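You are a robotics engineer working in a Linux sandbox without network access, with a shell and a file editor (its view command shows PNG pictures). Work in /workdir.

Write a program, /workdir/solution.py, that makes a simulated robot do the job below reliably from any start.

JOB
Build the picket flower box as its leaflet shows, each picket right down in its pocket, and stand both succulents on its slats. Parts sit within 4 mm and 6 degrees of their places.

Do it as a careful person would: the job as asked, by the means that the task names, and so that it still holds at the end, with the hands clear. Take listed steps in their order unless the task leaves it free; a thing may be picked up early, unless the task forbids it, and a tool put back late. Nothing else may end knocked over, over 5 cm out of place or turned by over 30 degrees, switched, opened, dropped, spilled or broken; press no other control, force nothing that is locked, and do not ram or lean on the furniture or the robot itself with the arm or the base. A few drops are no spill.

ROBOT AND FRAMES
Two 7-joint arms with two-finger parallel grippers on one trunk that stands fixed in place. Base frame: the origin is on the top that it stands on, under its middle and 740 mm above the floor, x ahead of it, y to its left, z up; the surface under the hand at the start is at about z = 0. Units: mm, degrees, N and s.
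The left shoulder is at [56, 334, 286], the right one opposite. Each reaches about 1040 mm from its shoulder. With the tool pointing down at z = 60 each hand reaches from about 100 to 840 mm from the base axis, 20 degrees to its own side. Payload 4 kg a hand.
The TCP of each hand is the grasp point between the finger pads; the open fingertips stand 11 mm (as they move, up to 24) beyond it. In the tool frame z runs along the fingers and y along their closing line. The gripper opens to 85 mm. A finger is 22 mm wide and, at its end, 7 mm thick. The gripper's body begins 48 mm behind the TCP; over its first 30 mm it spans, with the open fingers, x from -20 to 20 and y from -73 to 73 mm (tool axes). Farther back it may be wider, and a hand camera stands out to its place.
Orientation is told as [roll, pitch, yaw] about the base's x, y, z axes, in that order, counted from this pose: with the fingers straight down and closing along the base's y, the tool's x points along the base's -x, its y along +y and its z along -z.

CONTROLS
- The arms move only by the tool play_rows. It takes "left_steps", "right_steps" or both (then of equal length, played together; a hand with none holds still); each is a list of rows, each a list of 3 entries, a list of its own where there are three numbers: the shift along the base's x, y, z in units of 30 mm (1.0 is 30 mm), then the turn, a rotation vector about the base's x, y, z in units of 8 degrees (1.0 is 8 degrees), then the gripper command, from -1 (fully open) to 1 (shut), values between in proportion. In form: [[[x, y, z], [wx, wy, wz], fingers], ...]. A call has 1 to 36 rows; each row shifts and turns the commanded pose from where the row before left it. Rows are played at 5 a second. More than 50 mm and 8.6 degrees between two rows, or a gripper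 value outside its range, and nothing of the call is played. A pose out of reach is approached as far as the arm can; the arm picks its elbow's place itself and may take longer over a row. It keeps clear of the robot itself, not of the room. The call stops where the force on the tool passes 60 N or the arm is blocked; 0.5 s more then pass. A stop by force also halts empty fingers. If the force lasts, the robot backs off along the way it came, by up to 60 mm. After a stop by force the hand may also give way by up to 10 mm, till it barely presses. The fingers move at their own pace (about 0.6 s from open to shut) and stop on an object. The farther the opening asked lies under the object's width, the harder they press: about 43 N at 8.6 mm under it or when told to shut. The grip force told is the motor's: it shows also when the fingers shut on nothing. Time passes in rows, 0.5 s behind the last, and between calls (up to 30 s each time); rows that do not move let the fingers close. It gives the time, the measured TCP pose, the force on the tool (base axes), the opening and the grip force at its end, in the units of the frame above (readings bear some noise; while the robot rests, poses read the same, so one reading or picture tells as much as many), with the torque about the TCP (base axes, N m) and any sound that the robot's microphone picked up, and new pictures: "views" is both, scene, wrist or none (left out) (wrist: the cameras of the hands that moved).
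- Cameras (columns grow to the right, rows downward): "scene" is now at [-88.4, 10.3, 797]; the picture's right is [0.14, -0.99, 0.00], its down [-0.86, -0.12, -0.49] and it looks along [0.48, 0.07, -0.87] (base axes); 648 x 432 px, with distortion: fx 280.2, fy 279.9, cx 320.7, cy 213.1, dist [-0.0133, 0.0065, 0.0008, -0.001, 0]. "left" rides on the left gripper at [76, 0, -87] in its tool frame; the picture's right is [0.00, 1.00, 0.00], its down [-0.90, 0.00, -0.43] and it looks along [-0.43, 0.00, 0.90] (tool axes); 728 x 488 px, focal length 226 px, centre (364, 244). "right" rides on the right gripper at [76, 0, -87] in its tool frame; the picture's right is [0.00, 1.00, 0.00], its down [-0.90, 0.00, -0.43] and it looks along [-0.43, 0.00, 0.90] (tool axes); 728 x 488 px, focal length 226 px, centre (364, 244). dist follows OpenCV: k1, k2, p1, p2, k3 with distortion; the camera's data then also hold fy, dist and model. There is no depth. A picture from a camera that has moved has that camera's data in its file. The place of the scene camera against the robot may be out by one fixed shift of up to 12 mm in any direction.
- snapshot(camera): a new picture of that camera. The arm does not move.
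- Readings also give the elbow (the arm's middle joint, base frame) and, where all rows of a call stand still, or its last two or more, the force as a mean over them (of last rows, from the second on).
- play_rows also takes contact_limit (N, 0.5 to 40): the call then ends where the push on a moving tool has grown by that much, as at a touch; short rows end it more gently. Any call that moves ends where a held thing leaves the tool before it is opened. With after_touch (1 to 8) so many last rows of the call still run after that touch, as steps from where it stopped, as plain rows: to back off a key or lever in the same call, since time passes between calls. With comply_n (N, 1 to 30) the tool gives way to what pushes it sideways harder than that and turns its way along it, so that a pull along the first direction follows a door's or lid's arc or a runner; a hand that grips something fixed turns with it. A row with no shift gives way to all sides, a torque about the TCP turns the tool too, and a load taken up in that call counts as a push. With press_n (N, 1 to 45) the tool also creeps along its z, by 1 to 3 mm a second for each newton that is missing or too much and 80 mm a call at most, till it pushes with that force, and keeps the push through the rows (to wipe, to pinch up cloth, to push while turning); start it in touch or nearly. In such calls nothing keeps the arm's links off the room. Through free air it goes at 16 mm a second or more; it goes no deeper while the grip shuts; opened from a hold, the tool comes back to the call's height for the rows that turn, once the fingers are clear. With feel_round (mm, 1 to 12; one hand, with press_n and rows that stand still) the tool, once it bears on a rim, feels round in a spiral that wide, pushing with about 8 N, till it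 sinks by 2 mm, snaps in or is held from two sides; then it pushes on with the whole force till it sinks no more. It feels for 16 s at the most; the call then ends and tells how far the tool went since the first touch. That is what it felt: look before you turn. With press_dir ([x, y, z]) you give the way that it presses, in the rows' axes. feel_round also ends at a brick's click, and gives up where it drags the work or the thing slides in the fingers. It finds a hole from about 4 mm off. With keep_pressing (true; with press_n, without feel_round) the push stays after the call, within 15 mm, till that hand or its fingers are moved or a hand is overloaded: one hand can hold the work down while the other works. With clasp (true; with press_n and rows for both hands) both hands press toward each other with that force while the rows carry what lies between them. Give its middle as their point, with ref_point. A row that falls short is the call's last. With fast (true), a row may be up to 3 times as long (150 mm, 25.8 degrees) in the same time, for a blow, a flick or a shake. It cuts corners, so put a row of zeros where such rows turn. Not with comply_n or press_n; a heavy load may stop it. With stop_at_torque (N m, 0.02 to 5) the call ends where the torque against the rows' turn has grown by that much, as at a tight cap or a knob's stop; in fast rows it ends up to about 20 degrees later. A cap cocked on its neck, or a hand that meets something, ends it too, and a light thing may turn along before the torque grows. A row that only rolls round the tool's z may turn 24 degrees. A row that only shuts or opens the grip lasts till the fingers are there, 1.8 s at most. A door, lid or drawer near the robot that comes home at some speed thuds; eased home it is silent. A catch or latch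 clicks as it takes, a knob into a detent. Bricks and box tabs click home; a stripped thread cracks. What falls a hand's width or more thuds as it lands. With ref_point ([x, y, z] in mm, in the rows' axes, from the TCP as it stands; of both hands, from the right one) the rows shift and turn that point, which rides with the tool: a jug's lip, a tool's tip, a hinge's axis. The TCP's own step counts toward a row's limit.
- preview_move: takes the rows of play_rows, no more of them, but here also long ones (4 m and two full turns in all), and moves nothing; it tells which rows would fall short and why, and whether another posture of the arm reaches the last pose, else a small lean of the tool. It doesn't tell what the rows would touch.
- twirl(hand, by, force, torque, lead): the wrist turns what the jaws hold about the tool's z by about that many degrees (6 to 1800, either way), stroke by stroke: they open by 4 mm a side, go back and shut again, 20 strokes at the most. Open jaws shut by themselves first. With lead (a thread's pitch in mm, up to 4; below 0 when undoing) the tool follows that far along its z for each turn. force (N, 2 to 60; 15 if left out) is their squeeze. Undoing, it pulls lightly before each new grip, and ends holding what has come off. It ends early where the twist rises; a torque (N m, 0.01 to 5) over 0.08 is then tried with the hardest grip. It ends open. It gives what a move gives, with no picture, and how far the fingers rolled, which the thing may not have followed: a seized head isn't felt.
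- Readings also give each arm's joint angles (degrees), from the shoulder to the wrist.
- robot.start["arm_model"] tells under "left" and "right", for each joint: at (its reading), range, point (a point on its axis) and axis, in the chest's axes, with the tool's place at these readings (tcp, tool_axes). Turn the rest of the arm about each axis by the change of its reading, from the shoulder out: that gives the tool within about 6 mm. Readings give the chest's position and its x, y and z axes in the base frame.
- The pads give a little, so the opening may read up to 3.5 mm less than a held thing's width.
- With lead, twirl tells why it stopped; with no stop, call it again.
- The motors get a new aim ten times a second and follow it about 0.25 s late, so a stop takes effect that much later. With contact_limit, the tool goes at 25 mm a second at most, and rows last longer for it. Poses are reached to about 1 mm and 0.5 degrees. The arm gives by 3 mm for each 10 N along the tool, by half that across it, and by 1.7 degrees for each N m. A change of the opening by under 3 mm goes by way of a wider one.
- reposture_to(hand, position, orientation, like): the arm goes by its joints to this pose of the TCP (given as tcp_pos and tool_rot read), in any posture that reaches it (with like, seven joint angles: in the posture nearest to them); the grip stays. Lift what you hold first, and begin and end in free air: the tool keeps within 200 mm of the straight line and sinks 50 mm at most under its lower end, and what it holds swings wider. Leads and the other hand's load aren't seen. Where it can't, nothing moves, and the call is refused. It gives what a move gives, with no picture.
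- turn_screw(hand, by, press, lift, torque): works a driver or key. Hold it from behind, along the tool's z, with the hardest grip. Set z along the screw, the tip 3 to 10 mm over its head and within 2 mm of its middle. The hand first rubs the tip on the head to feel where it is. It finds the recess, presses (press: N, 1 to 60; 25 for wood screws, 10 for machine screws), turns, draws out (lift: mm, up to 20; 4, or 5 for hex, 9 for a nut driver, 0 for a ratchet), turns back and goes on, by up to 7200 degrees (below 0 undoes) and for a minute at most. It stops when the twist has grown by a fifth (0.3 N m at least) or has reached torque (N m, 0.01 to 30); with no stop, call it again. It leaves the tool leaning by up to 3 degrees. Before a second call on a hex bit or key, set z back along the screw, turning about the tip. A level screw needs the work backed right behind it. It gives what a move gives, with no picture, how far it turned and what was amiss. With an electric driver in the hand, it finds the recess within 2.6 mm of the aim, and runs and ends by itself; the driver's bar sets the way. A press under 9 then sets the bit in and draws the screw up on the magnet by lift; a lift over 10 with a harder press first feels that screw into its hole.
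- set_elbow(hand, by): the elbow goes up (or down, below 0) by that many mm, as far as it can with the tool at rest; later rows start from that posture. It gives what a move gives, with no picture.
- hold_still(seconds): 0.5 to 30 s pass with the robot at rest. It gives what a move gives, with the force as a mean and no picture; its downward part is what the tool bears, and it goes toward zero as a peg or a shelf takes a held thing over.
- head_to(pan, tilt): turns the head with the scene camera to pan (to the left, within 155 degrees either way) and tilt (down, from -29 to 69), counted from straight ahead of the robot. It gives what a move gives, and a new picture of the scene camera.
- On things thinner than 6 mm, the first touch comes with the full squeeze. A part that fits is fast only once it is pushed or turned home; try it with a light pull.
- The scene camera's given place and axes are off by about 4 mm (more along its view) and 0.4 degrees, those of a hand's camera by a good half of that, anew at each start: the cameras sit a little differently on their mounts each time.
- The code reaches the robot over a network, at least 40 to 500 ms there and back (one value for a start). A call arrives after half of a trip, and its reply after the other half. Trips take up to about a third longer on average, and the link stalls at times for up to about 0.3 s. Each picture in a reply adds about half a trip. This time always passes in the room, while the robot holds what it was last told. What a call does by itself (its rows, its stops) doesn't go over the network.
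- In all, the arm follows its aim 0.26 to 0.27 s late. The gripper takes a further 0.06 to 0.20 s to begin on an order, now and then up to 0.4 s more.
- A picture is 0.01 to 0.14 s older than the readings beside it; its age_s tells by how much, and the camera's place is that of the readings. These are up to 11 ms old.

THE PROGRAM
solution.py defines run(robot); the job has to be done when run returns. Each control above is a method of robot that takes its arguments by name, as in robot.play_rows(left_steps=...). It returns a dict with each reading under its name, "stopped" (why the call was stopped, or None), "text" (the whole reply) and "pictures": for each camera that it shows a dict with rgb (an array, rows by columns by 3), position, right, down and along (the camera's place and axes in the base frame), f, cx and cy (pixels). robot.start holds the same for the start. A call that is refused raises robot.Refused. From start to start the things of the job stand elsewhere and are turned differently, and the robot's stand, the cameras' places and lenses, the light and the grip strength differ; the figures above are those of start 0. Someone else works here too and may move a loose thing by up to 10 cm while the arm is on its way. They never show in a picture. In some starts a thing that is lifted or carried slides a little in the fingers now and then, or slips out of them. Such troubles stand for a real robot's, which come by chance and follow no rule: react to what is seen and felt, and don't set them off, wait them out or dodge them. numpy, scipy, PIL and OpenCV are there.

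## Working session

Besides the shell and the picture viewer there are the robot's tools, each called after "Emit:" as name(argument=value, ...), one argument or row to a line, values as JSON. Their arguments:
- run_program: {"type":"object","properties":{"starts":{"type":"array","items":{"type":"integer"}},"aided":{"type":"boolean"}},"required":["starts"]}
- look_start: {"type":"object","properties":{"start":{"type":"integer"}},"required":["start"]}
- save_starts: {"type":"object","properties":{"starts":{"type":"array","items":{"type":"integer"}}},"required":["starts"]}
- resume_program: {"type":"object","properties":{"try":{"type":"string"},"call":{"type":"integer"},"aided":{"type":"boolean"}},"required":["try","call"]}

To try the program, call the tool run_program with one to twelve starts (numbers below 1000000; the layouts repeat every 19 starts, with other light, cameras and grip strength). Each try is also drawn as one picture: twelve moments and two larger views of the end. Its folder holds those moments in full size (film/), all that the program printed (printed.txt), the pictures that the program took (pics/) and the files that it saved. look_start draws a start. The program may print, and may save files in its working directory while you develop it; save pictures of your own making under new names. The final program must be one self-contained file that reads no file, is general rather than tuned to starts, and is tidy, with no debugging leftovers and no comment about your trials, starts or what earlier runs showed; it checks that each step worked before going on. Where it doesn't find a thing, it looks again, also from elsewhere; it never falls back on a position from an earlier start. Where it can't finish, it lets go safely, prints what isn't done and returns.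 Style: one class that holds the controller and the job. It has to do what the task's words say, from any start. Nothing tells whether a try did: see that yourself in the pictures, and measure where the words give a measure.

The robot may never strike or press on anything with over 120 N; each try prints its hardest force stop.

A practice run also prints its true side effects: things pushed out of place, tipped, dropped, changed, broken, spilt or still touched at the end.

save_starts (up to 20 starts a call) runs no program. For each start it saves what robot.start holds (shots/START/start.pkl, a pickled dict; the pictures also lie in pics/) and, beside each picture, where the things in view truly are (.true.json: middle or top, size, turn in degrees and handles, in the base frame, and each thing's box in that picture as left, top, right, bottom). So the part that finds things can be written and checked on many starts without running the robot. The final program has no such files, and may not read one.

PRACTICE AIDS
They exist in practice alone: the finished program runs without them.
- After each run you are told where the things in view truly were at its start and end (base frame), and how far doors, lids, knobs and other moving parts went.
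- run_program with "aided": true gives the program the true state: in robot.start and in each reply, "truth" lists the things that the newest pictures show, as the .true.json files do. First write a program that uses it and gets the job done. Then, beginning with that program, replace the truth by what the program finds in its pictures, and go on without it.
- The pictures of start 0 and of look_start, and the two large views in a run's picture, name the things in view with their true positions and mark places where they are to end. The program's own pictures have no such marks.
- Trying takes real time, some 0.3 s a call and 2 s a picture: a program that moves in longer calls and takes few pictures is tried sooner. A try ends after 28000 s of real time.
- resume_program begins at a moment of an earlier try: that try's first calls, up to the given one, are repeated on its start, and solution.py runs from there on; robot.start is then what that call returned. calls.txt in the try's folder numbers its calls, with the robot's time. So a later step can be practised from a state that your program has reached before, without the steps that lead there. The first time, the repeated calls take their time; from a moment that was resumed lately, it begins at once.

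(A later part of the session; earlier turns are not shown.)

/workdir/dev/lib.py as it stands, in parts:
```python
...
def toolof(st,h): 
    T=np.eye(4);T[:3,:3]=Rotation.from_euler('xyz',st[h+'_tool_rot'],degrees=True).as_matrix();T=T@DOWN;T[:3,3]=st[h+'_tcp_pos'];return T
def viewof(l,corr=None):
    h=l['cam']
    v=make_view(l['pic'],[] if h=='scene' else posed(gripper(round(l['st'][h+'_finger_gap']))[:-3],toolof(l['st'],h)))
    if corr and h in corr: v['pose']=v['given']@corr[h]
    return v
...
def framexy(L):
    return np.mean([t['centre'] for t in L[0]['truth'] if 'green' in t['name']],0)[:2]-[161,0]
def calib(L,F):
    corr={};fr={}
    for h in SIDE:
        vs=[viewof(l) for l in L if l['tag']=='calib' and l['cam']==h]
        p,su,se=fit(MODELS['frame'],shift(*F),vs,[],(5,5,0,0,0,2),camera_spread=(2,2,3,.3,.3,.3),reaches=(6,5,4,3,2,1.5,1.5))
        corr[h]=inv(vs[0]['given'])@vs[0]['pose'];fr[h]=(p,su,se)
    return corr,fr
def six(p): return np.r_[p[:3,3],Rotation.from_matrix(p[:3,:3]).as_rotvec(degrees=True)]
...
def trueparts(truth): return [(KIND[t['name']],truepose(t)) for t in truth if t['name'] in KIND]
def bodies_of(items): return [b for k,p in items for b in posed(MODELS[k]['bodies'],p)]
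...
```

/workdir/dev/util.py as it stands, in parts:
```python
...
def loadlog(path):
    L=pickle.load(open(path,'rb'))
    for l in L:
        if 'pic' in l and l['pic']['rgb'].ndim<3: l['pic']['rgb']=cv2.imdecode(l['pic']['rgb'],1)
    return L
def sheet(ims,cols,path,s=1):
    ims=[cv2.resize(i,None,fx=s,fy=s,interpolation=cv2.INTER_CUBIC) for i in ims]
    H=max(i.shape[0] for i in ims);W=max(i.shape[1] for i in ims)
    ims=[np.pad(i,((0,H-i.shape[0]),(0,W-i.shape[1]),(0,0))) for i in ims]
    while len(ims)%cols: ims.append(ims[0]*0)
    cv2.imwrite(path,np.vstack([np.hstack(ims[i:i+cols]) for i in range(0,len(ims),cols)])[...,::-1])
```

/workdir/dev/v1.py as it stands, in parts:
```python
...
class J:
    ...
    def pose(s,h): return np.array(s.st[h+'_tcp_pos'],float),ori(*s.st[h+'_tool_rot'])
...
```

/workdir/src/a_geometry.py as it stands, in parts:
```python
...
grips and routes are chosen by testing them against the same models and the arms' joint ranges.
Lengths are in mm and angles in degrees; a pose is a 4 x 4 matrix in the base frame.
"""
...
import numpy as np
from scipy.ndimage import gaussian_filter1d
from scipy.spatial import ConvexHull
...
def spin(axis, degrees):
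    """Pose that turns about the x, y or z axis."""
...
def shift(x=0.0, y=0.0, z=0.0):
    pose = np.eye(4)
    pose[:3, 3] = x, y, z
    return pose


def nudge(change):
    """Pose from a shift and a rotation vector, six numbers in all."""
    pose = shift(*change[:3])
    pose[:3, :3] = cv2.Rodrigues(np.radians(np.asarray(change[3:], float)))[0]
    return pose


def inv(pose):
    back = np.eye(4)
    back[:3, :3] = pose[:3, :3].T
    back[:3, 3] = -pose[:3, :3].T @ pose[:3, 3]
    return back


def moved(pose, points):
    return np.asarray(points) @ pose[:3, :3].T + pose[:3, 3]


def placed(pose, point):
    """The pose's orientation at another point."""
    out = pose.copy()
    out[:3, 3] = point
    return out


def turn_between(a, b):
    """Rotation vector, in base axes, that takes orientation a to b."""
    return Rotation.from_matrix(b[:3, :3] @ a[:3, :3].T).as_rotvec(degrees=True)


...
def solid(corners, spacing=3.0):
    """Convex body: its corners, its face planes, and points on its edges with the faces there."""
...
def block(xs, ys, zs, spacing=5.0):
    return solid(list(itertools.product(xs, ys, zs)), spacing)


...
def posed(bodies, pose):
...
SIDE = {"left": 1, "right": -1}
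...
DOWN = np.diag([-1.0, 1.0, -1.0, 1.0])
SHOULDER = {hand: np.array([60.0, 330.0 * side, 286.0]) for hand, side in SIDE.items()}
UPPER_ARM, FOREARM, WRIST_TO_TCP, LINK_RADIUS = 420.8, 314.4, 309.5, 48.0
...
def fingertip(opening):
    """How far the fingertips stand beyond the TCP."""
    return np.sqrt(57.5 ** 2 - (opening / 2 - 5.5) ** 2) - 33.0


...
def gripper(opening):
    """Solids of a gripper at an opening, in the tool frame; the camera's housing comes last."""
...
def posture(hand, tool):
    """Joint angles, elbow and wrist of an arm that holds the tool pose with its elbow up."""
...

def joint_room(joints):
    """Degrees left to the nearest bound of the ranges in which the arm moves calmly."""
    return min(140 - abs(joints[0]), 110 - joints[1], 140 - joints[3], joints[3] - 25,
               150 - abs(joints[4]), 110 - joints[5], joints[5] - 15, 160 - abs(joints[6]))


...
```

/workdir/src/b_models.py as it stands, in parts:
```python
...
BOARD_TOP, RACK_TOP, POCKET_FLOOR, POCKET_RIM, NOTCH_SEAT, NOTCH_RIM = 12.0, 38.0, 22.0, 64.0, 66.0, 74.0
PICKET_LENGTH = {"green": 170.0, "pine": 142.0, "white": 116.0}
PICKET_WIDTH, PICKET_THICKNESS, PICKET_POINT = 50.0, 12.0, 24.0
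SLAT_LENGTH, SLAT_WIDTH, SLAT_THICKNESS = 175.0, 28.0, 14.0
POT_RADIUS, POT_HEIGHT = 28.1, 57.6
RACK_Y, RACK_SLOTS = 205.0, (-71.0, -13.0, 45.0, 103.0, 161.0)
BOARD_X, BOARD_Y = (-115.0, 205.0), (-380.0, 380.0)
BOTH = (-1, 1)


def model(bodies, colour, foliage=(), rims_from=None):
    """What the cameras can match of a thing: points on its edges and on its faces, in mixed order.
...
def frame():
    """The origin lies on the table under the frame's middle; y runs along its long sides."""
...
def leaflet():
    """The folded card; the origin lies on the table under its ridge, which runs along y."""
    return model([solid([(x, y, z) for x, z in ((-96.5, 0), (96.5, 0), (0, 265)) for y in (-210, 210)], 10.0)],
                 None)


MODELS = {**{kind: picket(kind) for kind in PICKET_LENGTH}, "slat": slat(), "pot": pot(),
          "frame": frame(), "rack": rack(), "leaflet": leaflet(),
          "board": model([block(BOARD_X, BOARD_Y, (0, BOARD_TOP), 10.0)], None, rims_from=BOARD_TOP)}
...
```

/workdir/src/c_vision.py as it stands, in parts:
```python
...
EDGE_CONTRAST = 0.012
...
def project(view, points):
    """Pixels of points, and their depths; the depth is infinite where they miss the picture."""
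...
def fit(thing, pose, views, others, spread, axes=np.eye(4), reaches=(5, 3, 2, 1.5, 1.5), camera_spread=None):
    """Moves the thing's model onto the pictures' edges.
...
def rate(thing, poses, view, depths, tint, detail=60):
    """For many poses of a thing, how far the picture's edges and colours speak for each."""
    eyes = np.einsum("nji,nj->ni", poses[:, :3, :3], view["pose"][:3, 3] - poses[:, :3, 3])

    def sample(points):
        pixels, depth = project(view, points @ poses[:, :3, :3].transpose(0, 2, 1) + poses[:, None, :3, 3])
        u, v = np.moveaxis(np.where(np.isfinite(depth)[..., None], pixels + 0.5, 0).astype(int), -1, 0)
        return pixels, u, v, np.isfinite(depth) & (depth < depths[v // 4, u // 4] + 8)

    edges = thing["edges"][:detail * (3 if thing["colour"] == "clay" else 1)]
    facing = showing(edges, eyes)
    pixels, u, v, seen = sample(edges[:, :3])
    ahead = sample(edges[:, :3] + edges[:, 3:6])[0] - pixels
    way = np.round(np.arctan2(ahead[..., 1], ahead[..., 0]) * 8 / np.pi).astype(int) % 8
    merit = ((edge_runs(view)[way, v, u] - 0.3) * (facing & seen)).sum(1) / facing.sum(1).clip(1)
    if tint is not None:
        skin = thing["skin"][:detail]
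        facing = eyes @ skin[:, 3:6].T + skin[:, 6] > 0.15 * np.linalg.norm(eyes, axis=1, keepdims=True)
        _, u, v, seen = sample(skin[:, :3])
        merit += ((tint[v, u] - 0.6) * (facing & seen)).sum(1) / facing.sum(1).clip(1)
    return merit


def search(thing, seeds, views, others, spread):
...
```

View /tmp/a.png

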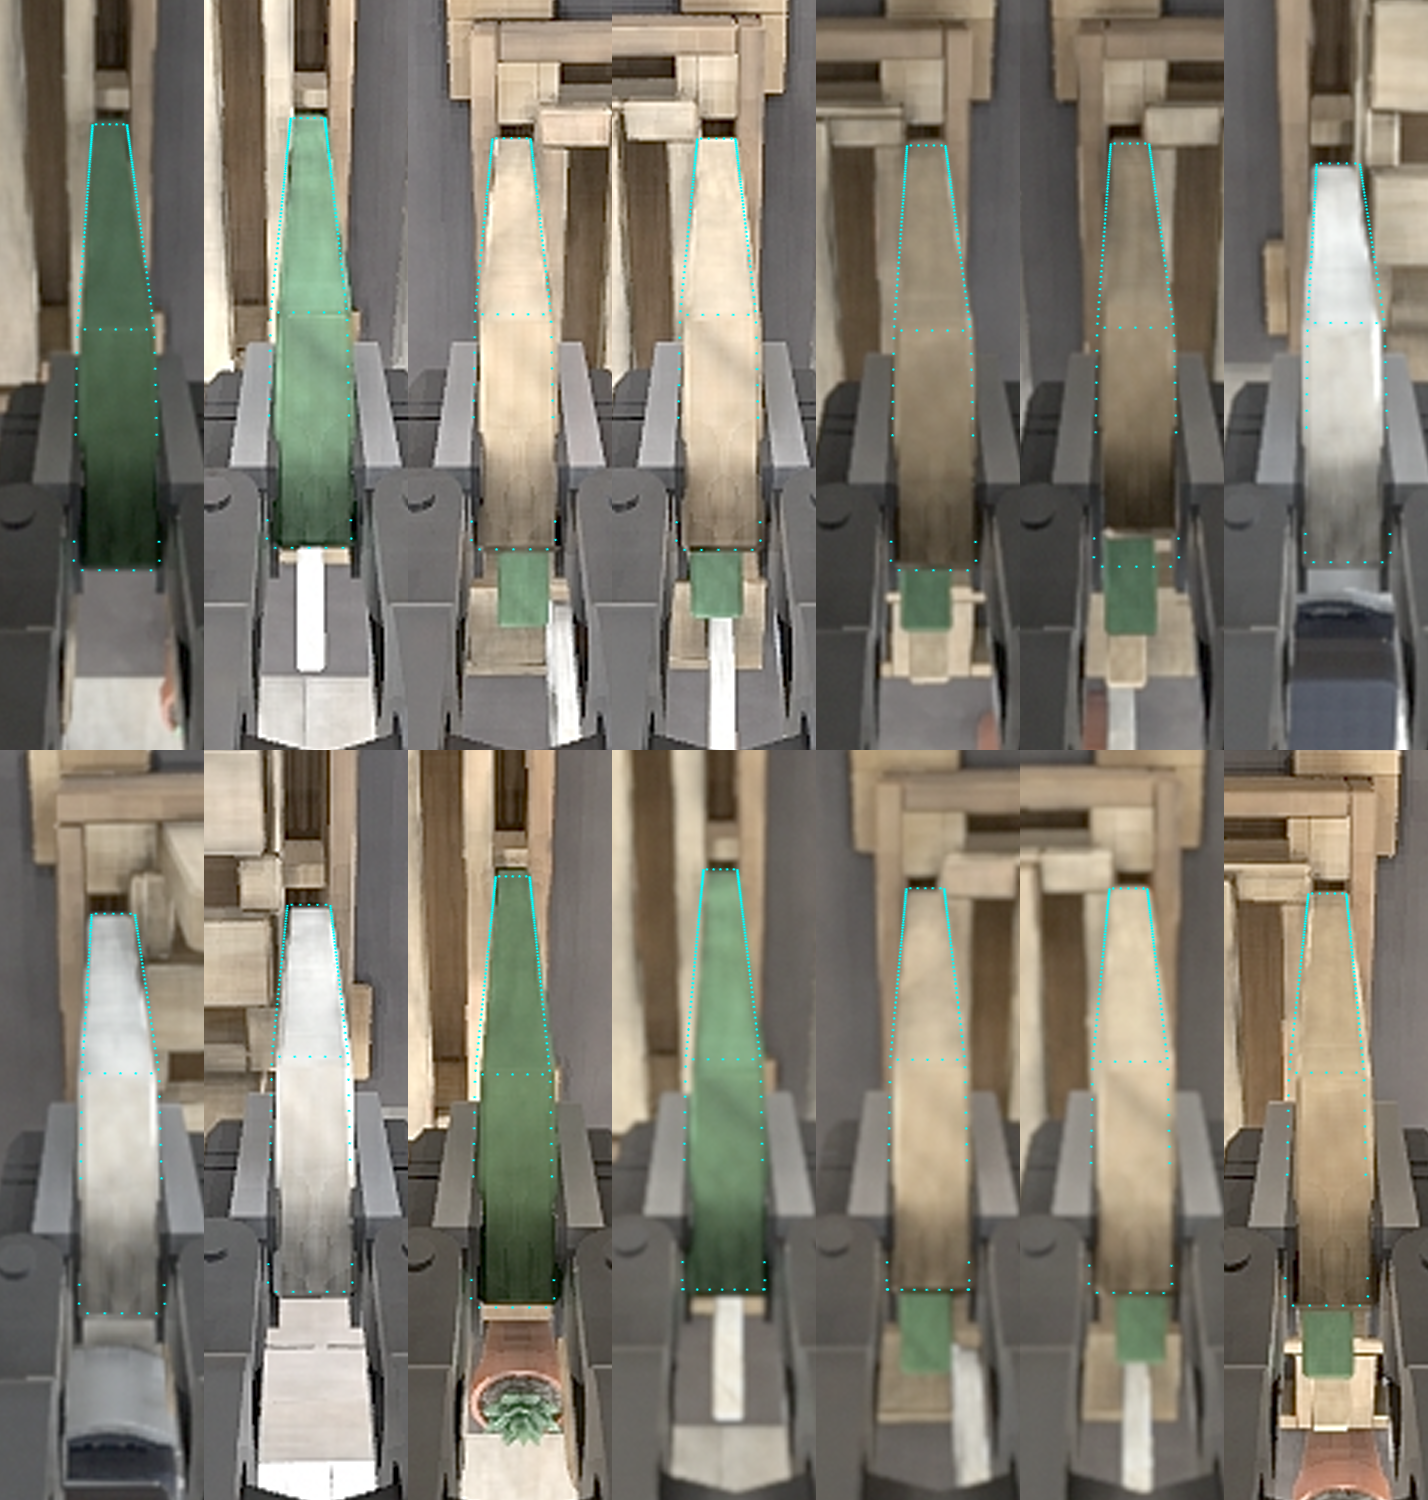

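```bash
cd /workdir; python - <<'E'
s=open('src/a_geometry.py').read()
i=s.index('def joint_room')
s=s[:i]+'''def tool_at(hand, joints):
    """The tool pose that belongs to joint angles given by posture."""
    side = SIDE[hand]
    return (shift(*SHOULDER[hand]) @ spin("z", -side * joints[0]) @ spin("y", joints[1]) @ shift(z=UPPER_ARM)
            @ spin("y", joints[3]) @ shift(z=FOREARM) @ spin("z", side * joints[4]) @ spin("y", joints[5])
            @ spin("z", side * joints[6] + 180) @ shift(z=WRIST_TO_TCP))


def joint_room(hand, tool):
    """Degrees left to the nearest bound of the ranges in which the arm moves calmly."""
    joints, _, wrist = posture(hand, tool)
    return min(130 - abs(joints[0]), 110 - joints[1], 140 - joints[3], joints[3] - 25, 140 - abs(joints[4]),
               112 - joints[5], joints[5] - 15, 158 - abs(joints[6]),
               (np.hypot(*(wrist - SHOULDER[hand])[:2]) - 110) / 4)


def arm_line(hand, tool, elbow):
    """The ends of an arm's links, from its foot to the gripper."""
    return np.array([SHOULDER[hand] * (1, 1, 0), SHOULDER[hand], elbow,
                     tool[:3, 3] - WRIST_TO_TCP * tool[:3, 2], tool[:3, 3] - 170 * tool[:3, 2]])


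def tube(a, b):
    ball = np.array([p for p in itertools.product((-1, 0, 1), repeat=3) if np.abs(p).sum() == 2]) * 0.8
    return solid(np.vstack([a + LINK_RADIUS * ball, b + LINK_RADIUS * ball]), 30.0)


def straight(start, end):
    """The straight way between two poses, as a function of the share of the way."""
    turn = turn_between(start, end)
    return lambda share: placed(nudge(np.r_[0, 0, 0, share * turn]) @ start,
                                start[:3, 3] + share * (end[:3, 3] - start[:3, 3]))


def paced(way, step):
    """Poses along a way, at most step apart, that set off and arrive gently."""
    marks = [way(share) for share in np.linspace(0, 1, 13)]
    pace = max(max(np.linalg.norm(b[:3, 3] - a[:3, 3]) / step, np.linalg.norm(turn_between(a, b)) / 7.5)
               for a, b in zip(marks, marks[1:]))
    count = max(1, int(np.ceil(12 * pace)))
    lengths = np.ones(count) if count < 3 else np.r_[0.4, 0.75, np.ones(count - 2), 0.7, 0.35]
    return [way(share) for share in np.cumsum(lengths) / lengths.sum()]
'''
s=s.replace("Lengths are in mm and angles in degrees; a pose is a 4 x 4 matrix in the base frame.","Lengths are in mm and angles in degrees; a pose is a 4 x 4 matrix.")
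open('src/a_geometry.py','w').write(s)

s=open('src/b_models.py').read()
s=s.replace('''    return model([solid([(x, y, z) for x, z in ((-96.5, 0), (96.5, 0), (0, 265)) for y in (-210, 210)], 10.0)],
                 None)''','''    return model([solid([(side * x, y, z) for x, z in ((96.5, 0), (1, 265)) for side in BOTH for y in (-210, 210)],
                        10.0)], None)''')
s+='''

def solids_of(kind, pose):
    return posed(MODELS[kind]["bodies"], pose)


def middle_of(kind, pose):
    return pose[..., :3, :3] @ MODELS[kind]["middle"] + pose[..., :3, 3]


def seat(kind, pose, depth=0.0, away=(0, 0)):
    """A place for a part: its pose, how deep it sinks in there, and the way off a wall that guides it."""
    return {"kind": kind, "pose": pose, "depth": depth, "away": np.array([*away, 0.0])}


def leaflet_seats():
    """The places of the parts, in the order of the leaflet's steps."""
    deep, across = POCKET_RIM - POCKET_FLOOR, spin("z", 90)
    return ([seat("slat", shift(23 * a, 0, NOTCH_SEAT) @ across, NOTCH_RIM - NOTCH_SEAT) for a in (1, -1)]
            + [seat("green", shift(68.8 * a, 0, POCKET_FLOOR) @ across, deep, (a, 0)) for a in (1, -1)]
            + [seat("pine", shift(68.8 * a, 58.6 * b, POCKET_FLOOR) @ across, deep, (a, 0))
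               for b in (-1, 1) for a in (1, -1)]
            + [seat("white", shift(29.3 * a, 98.3 * b, POCKET_FLOOR), deep, (0, b)) for b in (1, -1) for a in BOTH]
            + [seat("pot", shift(0, 40 * b, NOTCH_SEAT + SLAT_THICKNESS)) for b in (1, -1)])


def rack_seats(kind):
    return [seat(kind, shift(x, RACK_Y * side, BOARD_TOP) @ spin("z", 90), RACK_TOP - BOARD_TOP)
            for side in BOTH for x in RACK_SLOTS]


def on_board(points, margin=0.0):
    return (points[..., 0] > BOARD_X[0] - margin) & (points[..., 0] < BOARD_X[1] + margin) \\
        & (np.abs(points[..., 1]) < BOARD_Y[1] + margin)


RACKS = [body for side in BOTH for body in solids_of("rack", shift(y=RACK_Y * side))]
CLEATS = [block((a * 55, a * 95), (b * 85, b * 124.5), (BOARD_TOP, 24), 10.0) for a in BOTH for b in BOTH]
SURROUNDINGS = [block(TABLE_X, TABLE_Y, (-40, 0), 400.0),
                block((-900, 900), (TABLE_Y[1], TABLE_Y[1] + 300), (-40, 1200), 400.0),
                block((TABLE_X[1], TABLE_X[1] + 300), (-1200, 900), (-40, 200), 400.0)]
BENCH = MODELS["board"]["bodies"] + RACKS + CLEATS


# ---------------------------------------------------------------- ways to hold the parts

def grips(kind):
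    """Ways to hold a part, each with a cost, the tool's pose in the part's frame and the width held."""
    over = spin("x", 180)

    def grip(cost, point, turn, width, back=0.0):
        return {"cost": cost, "pose": shift(*point) @ turn @ shift(z=-back), "width": width}

    def corner(width, tilt):
        """How far the pads reach beyond the TCP in a direction that leans from the tool's axis."""
        return fingertip(width) * abs(np.cos(np.radians(tilt))) + 11 * abs(np.sin(np.radians(tilt)))

    if kind == "pot":
        return [grip(0, (0, 0, POT_HEIGHT - 5), over @ spin("y", tilt), 2 * POT_RADIUS) for tilt in range(-135, 136, 15)]
    if kind == "slat":
        return [grip(0.5 * abs(x), (x - 18 * np.sin(np.radians(tilt)), 0, corner(SLAT_WIDTH, tilt) + 2.5),
                     over @ spin("y", tilt), SLAT_WIDTH) for x in range(-60, 61, 10) for tilt in range(-36, 37, 12)]
    length, edgewise = PICKET_LENGTH[kind], spin("z", 90) @ over
    sideways = [side * tilt for side in BOTH for tilt in range(45, 136, 15)]
    return ([grip(0, (0, 0, length - 22), over @ spin("y", tilt), PICKET_THICKNESS) for tilt in range(-36, 37, 12)]
            + [grip(40, (0, 0, z), over @ spin("y", tilt), PICKET_THICKNESS, 12.0)
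               for z in (length - 35, length / 2, 25) for tilt in sideways]
            + [grip(50 + 0.2 * abs(length - 45 - z), (0, 0, z), edgewise @ spin("y", tilt), PICKET_WIDTH,
                    (corner(PICKET_WIDTH, 90 - abs(tilt)) - 4) / abs(np.sin(np.radians(tilt))))
               for z in (length - 45, length / 2, 25) for tilt in sideways])


KINDS = ("green", "pine", "white", "slat", "pot")
GRIPS = {kind: grips(kind) for kind in KINDS}
SYMMETRIES = {kind: [spin("z", yaw) for yaw in range(0, 360, 15 if kind == "pot" else 180)] for kind in KINDS}
'''
s=s.replace("BOARD_X, BOARD_Y = (-115.0, 205.0), (-380.0, 380.0)\n","BOARD_X, BOARD_Y = (-115.0, 205.0), (-380.0, 380.0)\nTABLE_X, TABLE_Y = (-385.0, 455.0), (-675.0, 675.0)\n")
open('src/b_models.py','w').write(s)

s=open('src/c_vision.py').read()
s=s.replace('''        merit += ((tint[v, u] - 0.6) * (facing & seen)).sum(1) / facing.sum(1).clip(1)
''','''        merit += ((tint[v, u] - 0.6) * (facing & seen)).sum(1) / facing.sum(1).clip(1)
''')
s=s.replace('''    if tint is not None:
        skin =''','''    if tint is not None:
        outward = edges[:, :3] - thing["middle"]
        outward -= edges[:, 3:6] * (outward * edges[:, 3:6]).sum(1, keepdims=True)
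        outline = (eyes @ edges[:, 6:9].T + edges[:, 9] > 0) != (eyes @ edges[:, 10:13].T + edges[:, 13] > 0)
        _, u, v, seen = sample(edges[:, :3] + 7 * outward / np.linalg.norm(outward, axis=1, keepdims=True))
        spill = tint[v, u] * (outline & seen & np.isinf(depths[v // 4, u // 4]))
        merit -= 0.5 * spill.sum(1) / outline.sum(1).clip(1) * (thing["colour"] != "white")
        skin =''')
s+='''

def picket_ends(kind, pose, view, tool):
    """Pose of a picket held by its faces, from where its foot and its point end in the picture.

    The camera sees such a picket edge-on, along the picture's middle column. The picket is taken
    to have slid downwards and swung about the pads.
    """
    corners = moved(inv(tool) @ pose, np.unique(MODELS[kind]["bodies"][0]["corners"] * (1, 0, 1), axis=0))
    slides, swings = np.arange(-6, 26, 0.25), np.arange(-14, 14, 0.1)
    turns = np.array([shift(z=6) @ spin("y", swing) @ shift(z=-6) for swing in swings])
    down = -tool[2, :3] * (1, 0, 1)
    points = corners @ turns[:, :3, :3].transpose(0, 2, 1) + turns[:, None, :3, 3] + slides[:, None, None, None] * down
    rows = np.sort(project(view, moved(tool, points))[0][..., 1], axis=-1)
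    column = project(view, moved(tool, corners))[0][:, 0].mean()
    marks = np.arange(0, len(view["image"]), 0.25, dtype=np.float32)
    grid = np.dstack(np.meshgrid(column + np.arange(-2.5, 3), marks)).astype(np.float32)
    profile = cv2.remap(view["image"], grid, None, cv2.INTER_CUBIC, borderMode=cv2.BORDER_REPLICATE).mean(1)
    slope = 4 * np.linalg.norm(gaussian_filter1d(profile, 2.4, axis=0, order=1), axis=1)
    strength = slope / (slope + 2 * EDGE_CONTRAST)
    peaks = (slope >= np.roll(slope, 1)) & (slope > np.roll(slope, -1)) & (slope > 1.3 * EDGE_CONTRAST)
    crossed = np.cumsum(strength * peaks)
    first, last = rows[..., 0], rows[..., -1]
    merit = np.interp(first, marks, strength) + np.interp(last, marks, strength) \\
        - 0.8 * (np.interp(last - 2, marks, crossed) - np.interp(first + 2, marks, crossed)) \\
        - 0.01 * np.abs(slides)[:, None] - 0.03 * np.abs(swings)
    i, j = np.unravel_index(merit.argmax(), merit.shape)
    return tool @ shift(*slides[i] * down) @ turns[j] @ inv(tool) @ pose
'''
open('src/c_vision.py','w').write(s)
E
cat > /tmp/t.py <<'E'
import sys; sys.path[:0]=['dev']
from lib import *
T=shift(380,200,100)@spin('z',140)@spin('y',20)@spin('x',10)@DOWN
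for h in SIDE: print(np.abs(tool_at(h,posture(h,T)[0])-T).max(),end=' ')
print()
for s in (0,1,3,5):
    L=loadlog(f'runs/005_start{s}/log.pkl');F=framexy(L);corr,fr=calib(L,F)
    for n,l in enumerate(L):
        if l['tag']!='hover': continue
        h=l['cam'];T=toolof(l['st'],h);v=viewof(l,corr)
        if l['st'][h+'_finger_gap']<9: continue
        k,p=min(trueparts(l['truth']),key=lambda kp:np.linalg.norm(moved(kp[1],[0,0,PICKET_LENGTH.get(kp[0],0)-18])-T[:3,3]))
        Ln=PICKET_LENGTH[k]
        # expected grip from the look before the grasp
        l0,l1=L[n-2],L[n-1];T1=toolof(l1['st'],h);P=trueparts(l0['truth'])
        i=min(range(len(P)),key=lambda i:np.linalg.norm(P[i][1][:2,3]-T1[:2,3]));site=fr[h][0]@shift(*-F)
        p0,su,se=fit(MODELS[k],site@P[i][1],[viewof(l0,corr)],bodies_of(P[:i]+P[i+1:])+posed(RACKS,fr[h][0]),(1.5,1.5,0,1.5,1.5,.7),reaches=(4,3,2,1.5))
        top=moved(inv(T1)@p0,[0,0,Ln-18]);g=shift(top[0],0,top[2]+Ln-18)@spin('x',180)
        t=time.time();q=picket_ends(k,T@g,v,T)
        d=inv(T)@q;print(s,h[0],k,'rackfit',six(inv(site@P[i][1])@p0),round(su,2),round(se,2),'foot',(d[:3,3]-g[:3,3])[[0,2]],'true dz',round(T[2,3]-p[2,3]-g[2,3],1))
E
python /tmp/t.py 2>&1 | sed 's/np.float64//g'
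```

```text
1.7053025658242404e-13 4.547473508864641e-13 
0 l green rackfit [-0.12 -0.61  0.   -0.34  0.4  -0.06] 0.97 0.89 foot [-4.8  25.62] true dz -0.0
0 r green rackfit [-0.19 -1.83  0.   -0.45  0.07 -0.16] 0.91 0.88 foot [-2.17 24.97] true dz -0.7
0 r pine rackfit [-0.12  0.1   0.    0.23  0.44 -0.11] 0.91 0.88 foot [-2.93 22.71] true dz -0.3
0 r pine rackfit [-0.15  0.04  0.    0.24  0.09  0.16] 0.89 0.88 foot [-4.16 23.41] true dz -0.3
0 l pine rackfit [ 0.3  -0.01  0.   -0.31  0.24 -0.13] 0.94 0.88 foot [-5.23 25.57] true dz -0.4
0 l pine rackfit [ 0.14 -1.02  0.   -0.7  -0.23  0.01] 0.95 0.88 foot [-27.49  13.64] true dz -0.3
0 l white rackfit [ 0.44 -0.49  0.   -0.4   0.34  0.02] 0.89 0.87 foot [-14.73  24.1 ] true dz -0.0
0 r white rackfit [-0.3   0.23  0.    0.38  0.01  0.  ] 0.92 0.86 foot [-2.87 21.41] true dz 0.3
0 r white rackfit [-0.29 -0.18  0.    0.03 -0.01  0.02] 0.97 0.86 foot [-3.23 19.66] true dz -0.2
1 l green rackfit [ 0.09 -0.24  0.   -0.41  0.48 -0.16] 0.85 0.89 foot [-3.32 25.7 ] true dz 0.4
1 r green rackfit [ 0.14 -1.43  0.   -0.4  -0.08  0.17] 0.98 0.88 foot [-35.22  21.7 ] true dz -0.6
1 r pine rackfit [-0.67 -0.22  0.    0.03  0.45  0.03] 0.97 0.89 foot [-19.82  21.6 ] true dz -0.4
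1 r pine rackfit [-0.6  -0.18  0.    0.08  0.12 -0.12] 0.93 0.89 foot [-5.92 24.61] true dz -0.4
1 l pine rackfit [ 0.34 -0.04  0.   -0.34  0.28  0.06] 0.95 0.89 foot [-11.8   25.26] true dz -0.0
1 l pine rackfit [-0.3  -0.78  0.   -0.83 -0.06 -0.14] 0.89 0.88 foot [-14.74  19.51] true dz 5.5
1 l white rackfit [ 0.76  0.77  0.   -0.13  0.05 -0.02] 0.96 0.87 foot [-7.54 25.42] true dz 0.0
1 l white rackfit [ 0.5   0.6   0.   -0.25 -0.2  -0.25] 0.9 0.87 foot [-8.79 24.35] true dz 0.1
1 r white rackfit [-0.6  -0.84  0.   -0.17  0.3  -0.05] 0.92 0.87 foot [-10.44  25.26] true dz -0.5
3 l green rackfit [ 0.49  0.45  0.    0.08 -0.18  0.05] 0.86 0.9 foot [-6.47 25.62] true dz -0.6
3 r green rackfit [-0.06 -0.63  0.   -0.26 -0.17 -0.01] 0.94 0.89 foot [-3.68 21.95] true dz 0.1
3 r pine rackfit [ 0.55 -1.08  0.   -0.54 -0.53 -0.31] 0.87 0.86 foot [-19.05  20.19] true dz -0.6
3 r pine rackfit [-0.02 -0.86  0.   -0.45 -0.3   0.09] 0.96 0.88 foot [-6.19 25.62] true dz -0.2
3 l pine rackfit [ 0.2  -0.6   0.   -0.33  0.29 -0.12] 0.94 0.89 foot [-11.52  25.21] true dz -0.5
3 l pine rackfit [ 0.14  1.24  0.    0.55 -0.29  0.03] 0.95 0.88 foot [-28.77  -5.12] true dz -19.6
3 l white rackfit [ 0.4  -0.33  0.   -0.29  0.36  0.03] 0.94 0.87 foot [-8.91 25.05] true dz -0.2
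3 l white rackfit [0.28 0.33 0.   0.07 0.12 0.16] 0.98 0.86 foot [-23.54  22.03] true dz -0.6
3 r white rackfit [-0.15 -0.97  0.   -0.56 -0.09 -0.07] 0.89 0.86 foot [-9.24 25.26] true dz -0.1
3 r white rackfit [ 0.07 -0.38  0.   -0.32 -0.11 -0.15] 0.94 0.85 foot [-9.24 24.23] true dz -0.3
5 l green rackfit [-0.05 -0.44  0.    0.22 -0.36  0.06] 0.95 0.89 foot [-5.43 25.71] true dz -0.4
5 r green rackfit [-0.17  2.12  0.    0.67  0.1   0.02] 0.86 0.88 foot [-12.58  24.46] true dz -0.1
5 r pine rackfit [-0.58 -0.09  0.   -0.11  0.33 -0.09] 0.91 0.89 foot [-6.58 25.57] true dz -0.5
5 r pine rackfit [-0.36  0.29  0.   -0.06 -0.06  0.  ] 0.91 0.89 foot [-4.57 25.66] true dz 0.4
5 l pine rackfit [ 0.56 -1.13  0.   -0.01 -0.57  0.01] 0.99 0.88 foot [-12.41  24.21] true dz -0.1
5 l pine rackfit [-0.24  0.61  0.    0.65  0.45 -0.02] 0.96 0.88 foot [-18.73  21.08] true dz -0.3
5 l white rackfit [-0.03 -0.63  0.    0.18  0.17  0.18] 0.98 0.86 foot [-8.   25.49] true dz -0.5
5 l white rackfit [ 0.56 -0.35  0.    0.29  0.17  0.13] 0.98 0.87 foot [-13.03  24.41] true dz -0.5
5 r white rackfit [-0.72  0.4   0.    0.03  0.24 -0.26] 0.97 0.87 foot [-6.15 25.48] true dz -0.2
5 r white rackfit [-0.24  0.15  0.    0.06  0.22  0.01] 0.95 0.86 foot [-5.93 25.55] true dz -0.5
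```

```bash
cd /workdir; python - <<'E'
s=open('src/c_vision.py').read()
s=s.replace('''    slope = 4 * np.linalg.norm(gaussian_filter1d(profile, 2.4, axis=0, order=1), axis=1)
    strength''','''    steps = 4 * gaussian_filter1d(profile, 2.4, axis=0, order=1)
    slope = np.linalg.norm(steps - median_filter(steps, (41, 1)), axis=1)
    strength''')
open('src/c_vision.py','w').write(s)
s=open('src/a_geometry.py').read()
s=s.replace("import gaussian_filter1d","import gaussian_filter1d, median_filter")
open('src/a_geometry.py','w').write(s)
s=open('/tmp/t.py').read()
s=s.replace("print(s,h[0],k,'rackfit',six(inv(site@P[i][1])@p0),round(su,2),round(se,2),'foot'","print(s,h[0],k,'foot'").replace("-g[2,3],1))","-g[2,3],1),end=' | ')")
open('/tmp/t.py','w').write(s)
E
python /tmp/t.py 2>&1 | sed 's/np.float64//g'
```

```text
1.7053025658242404e-13 4.547473508864641e-13 
0 l green foot [0.  1.5] true dz -0.0 | 0 r green foot [0.5  1.25] true dz -0.7 | 0 r pine foot [-0.   0.5] true dz -0.3 | 0 r pine foot [-0.62  0.75] true dz -0.3 | 0 l pine foot [-3.32  0.41] true dz -0.4 | 0 l pine foot [-27.69   2.59] true dz -0.3 | 0 l white foot [-6.8 25.4] true dz -0.0 | 0 r white foot [-3.99 25.11] true dz 0.3 | 0 r white foot [-6.3  23.48] true dz -0.2 | 1 l green foot [0.77 5.  ] true dz 0.4 | 1 r green foot [-32.72  15.77] true dz -0.6 | 1 r pine foot [-20.23  23.03] true dz -0.4 | 1 r pine foot [-26.29   8.84] true dz -0.4 | 1 l pine foot [-4.71 -1.05] true dz -0.0 | 1 l pine foot [-1.62  7.01] true dz 5.5 | 1 l white foot [-1.3  -1.51] true dz 0.0 | 1 l white foot [-8.19 -0.09] true dz 0.1 | 1 r white foot [-13.96  20.83] true dz -0.5 | 3 l green foot [-0.5  -1.75] true dz -0.6 | 3 r green foot [ 1.02 -0.75] true dz 0.1 | 3 r pine foot [ 0.62 -1.  ] true dz -0.6 | 3 r pine foot [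 0.21 -0.25] true dz -0.2 | 3 l pine foot [-3.09  0.72] true dz -0.5 | 3 l pine foot [-17.77  -4.83] true dz -19.6 | 3 l white foot [-8.13 17.38] true dz -0.2 | 3 l white foot [-23.54   1.53] true dz -0.6 | 3 r white foot [-21.55   0.66] true dz -0.1 | 3 r white foot [-19.15   3.21] true dz -0.3 | 5 l green foot [-0.77  3.26] true dz -0.4 | 5 r green foot [ 0. -1.] true dz -0.1 | 5 r pine foot [-0.41  0.5 ] true dz -0.5 | 5 r pine foot [-0.82  1.25] true dz 0.4 | 5 l pine foot [-10.56  24.13] true dz -0.1 | 5 l pine foot [-12.85   2.1 ] true dz -0.3 | 5 l white foot [-6.37 19.6 ] true dz -0.5 | 5 l white foot [-22.37   3.14] true dz -0.5 | 5 r white foot [ 0.16 -1.  ] true dz -0.2 | 5 r white foot [-20.36  -0.06] true dz -0.5 | 
```

```bash
cd /workdir; cat > /tmp/t2.py <<'E'
import sys; sys.path[:0]=['dev']
from lib import *
ims=[]
for s,ks in ((0,(0,4,5,6,7)),(1,(0,1,2,5,8)),(5,(4,6))):
    L=loadlog(f'runs/005_start{s}/log.pkl');H=[l for l in L if l['tag']=='hover']
    for k in ks:
        v=viewof(H[k]);marks=np.arange(160,400,.25,dtype=np.float32)
        grid=np.dstack(np.meshgrid(364+np.arange(-2.5,3),marks)).astype(np.float32)
        pr=cv2.remap(v['image'],grid,None,cv2.INTER_CUBIC).mean(1);st=4*gaussian_filter1d(pr,2.4,axis=0,order=1);sl=np.linalg.norm(st-median_filter(st,(41,1)),axis=1)
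        im=np.zeros((960,130,3),np.uint8);im[:,:64]=cv2.resize(H[k]['pic']['rgb'][160:400,356:372],None,fx=4,fy=4,interpolation=cv2.INTER_CUBIC)
        cv2.line(im,(64+16,0),(64+16,960),(90,0,0));cv2.polylines(im,[np.c_[64+sl*1000,np.arange(960)].astype(np.int32)],False,(255,255,0))
        ims.append(im)
sheet(ims,12,'/tmp/a.png')
E
python /tmp/t2.py
```

```text
(no output)
```

View /tmp/a.png

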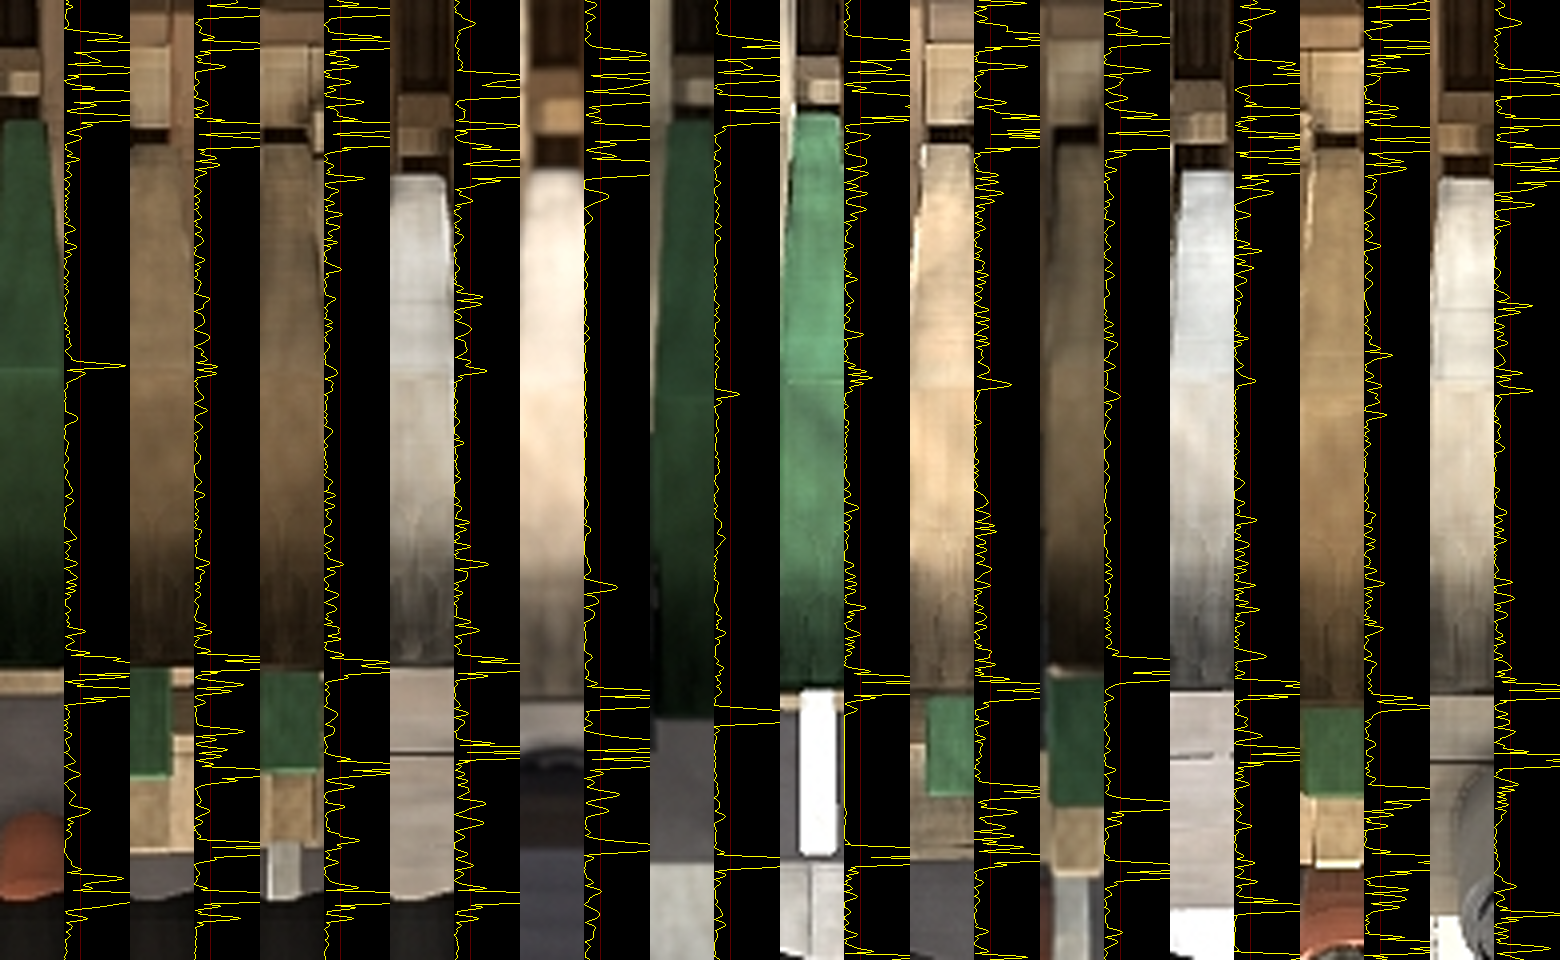

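```bash
cd /workdir; python - <<'E'
s=open('src/c_vision.py').read()
i=s.index("    steps = 4 * gaussian_filter1d(profile, 2.4");j=s.index("    i, j = np.unravel_index")
s=s[:i]+'''    slope = 4 * np.linalg.norm(gaussian_filter1d(profile, 3.2, axis=0, order=1), axis=1)
    strength = slope / (slope + 0.05)
    peaks = (slope >= np.roll(slope, 1)) & (slope > np.roll(slope, -1))
    crossed = np.cumsum(np.clip(slope / 0.03 - 1, 0, 1) * peaks)
    first, last = rows[..., 0], rows[..., -1]
    merit = np.interp(first, marks, strength) + np.interp(last, marks, strength) \\
        - 0.5 * (np.interp(last - 1.5, marks, crossed) - np.interp(first + 1.5, marks, crossed)) \\
        - 0.01 * np.abs(slides)[:, None] - 0.04 * np.abs(swings)
'''+s[j:]
open('src/c_vision.py','w').write(s)
s=open('src/a_geometry.py').read()
s=s.replace("import gaussian_filter1d, median_filter","import gaussian_filter1d")
open('src/a_geometry.py','w').write(s)
E
python /tmp/t.py 2>&1 | sed 's/np.float64//g'
```

```text
1.7053025658242404e-13 4.547473508864641e-13 
0 l green foot [ 0.51 -0.25] true dz -0.0 | 0 r green foot [0.51 0.75] true dz -0.7 | 0 r pine foot [-0.    0.75] true dz -0.3 | 0 r pine foot [0.2 1. ] true dz -0.3 | 0 l pine foot [1.04 0.01] true dz -0.4 | 0 l pine foot [-0.   0.5] true dz -0.3 | 0 l white foot [0.64 1.26] true dz -0.0 | 0 r white foot [1.76 3.26] true dz 0.3 | 0 r white foot [1.29 1.25] true dz -0.2 | 1 l green foot [2.04 0.49] true dz 0.4 | 1 r green foot [-0.25 -0.5 ] true dz -0.6 | 1 r pine foot [-0.  0.] true dz -0.4 | 1 r pine foot [0.   0.75] true dz -0.4 | 1 l pine foot [ 1.02 -0.01] true dz -0.0 | 1 l pine foot [-1.01  5.76] true dz 5.5 | 1 l white foot [-0.   -1.75] true dz 0.0 | 1 l white foot [-0.  -1.5] true dz 0.1 | 1 r white foot [-1.77 -2.  ] true dz -0.5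 | 3 l green foot [-0.51 -1.5 ] true dz -0.6 | 3 r green foot [ 0.76 -1.  ] true dz 0.1 | 3 r pine foot [ 0.62 -1.  ] true dz -0.6 | 3 r pine foot [-0.    0.75] true dz -0.2 | 3 l pine foot [ 0.82 -0.5 ] true dz -0.5 | 3 l pine foot [-2.9  -5.49] true dz -19.6 | 3 l white foot [-0.96 -2.01] true dz -0.2 | 3 l white foot [-2.71 -0.96] true dz -0.6 | 3 r white foot [-0.81 -1.01] true dz -0.1 | 3 r white foot [-1.35 -0.73] true dz -0.3 | 5 l green foot [ 1.8  -1.78] true dz -0.4 | 5 r green foot [ 0.01 -1.5 ] true dz -0.1 | 5 r pine foot [-0.41 -0.  ] true dz -0.5 | 5 r pine foot [0.41 1.  ] true dz 0.4 | 5 l pine foot [ 0.21 -1.25] true dz -0.1 | 5 l pine foot [0.2  1.25] true dz -0.3 | 5 l white foot [-0.  0.] true dz -0.5 | 5 l white foot [-0.  1.] true dz -0.5 | 5 r white foot [ 0.48 -1.25] true dz -0.2 | 5 r white foot [-0.   -2.75] true dz -0.5 | 
```

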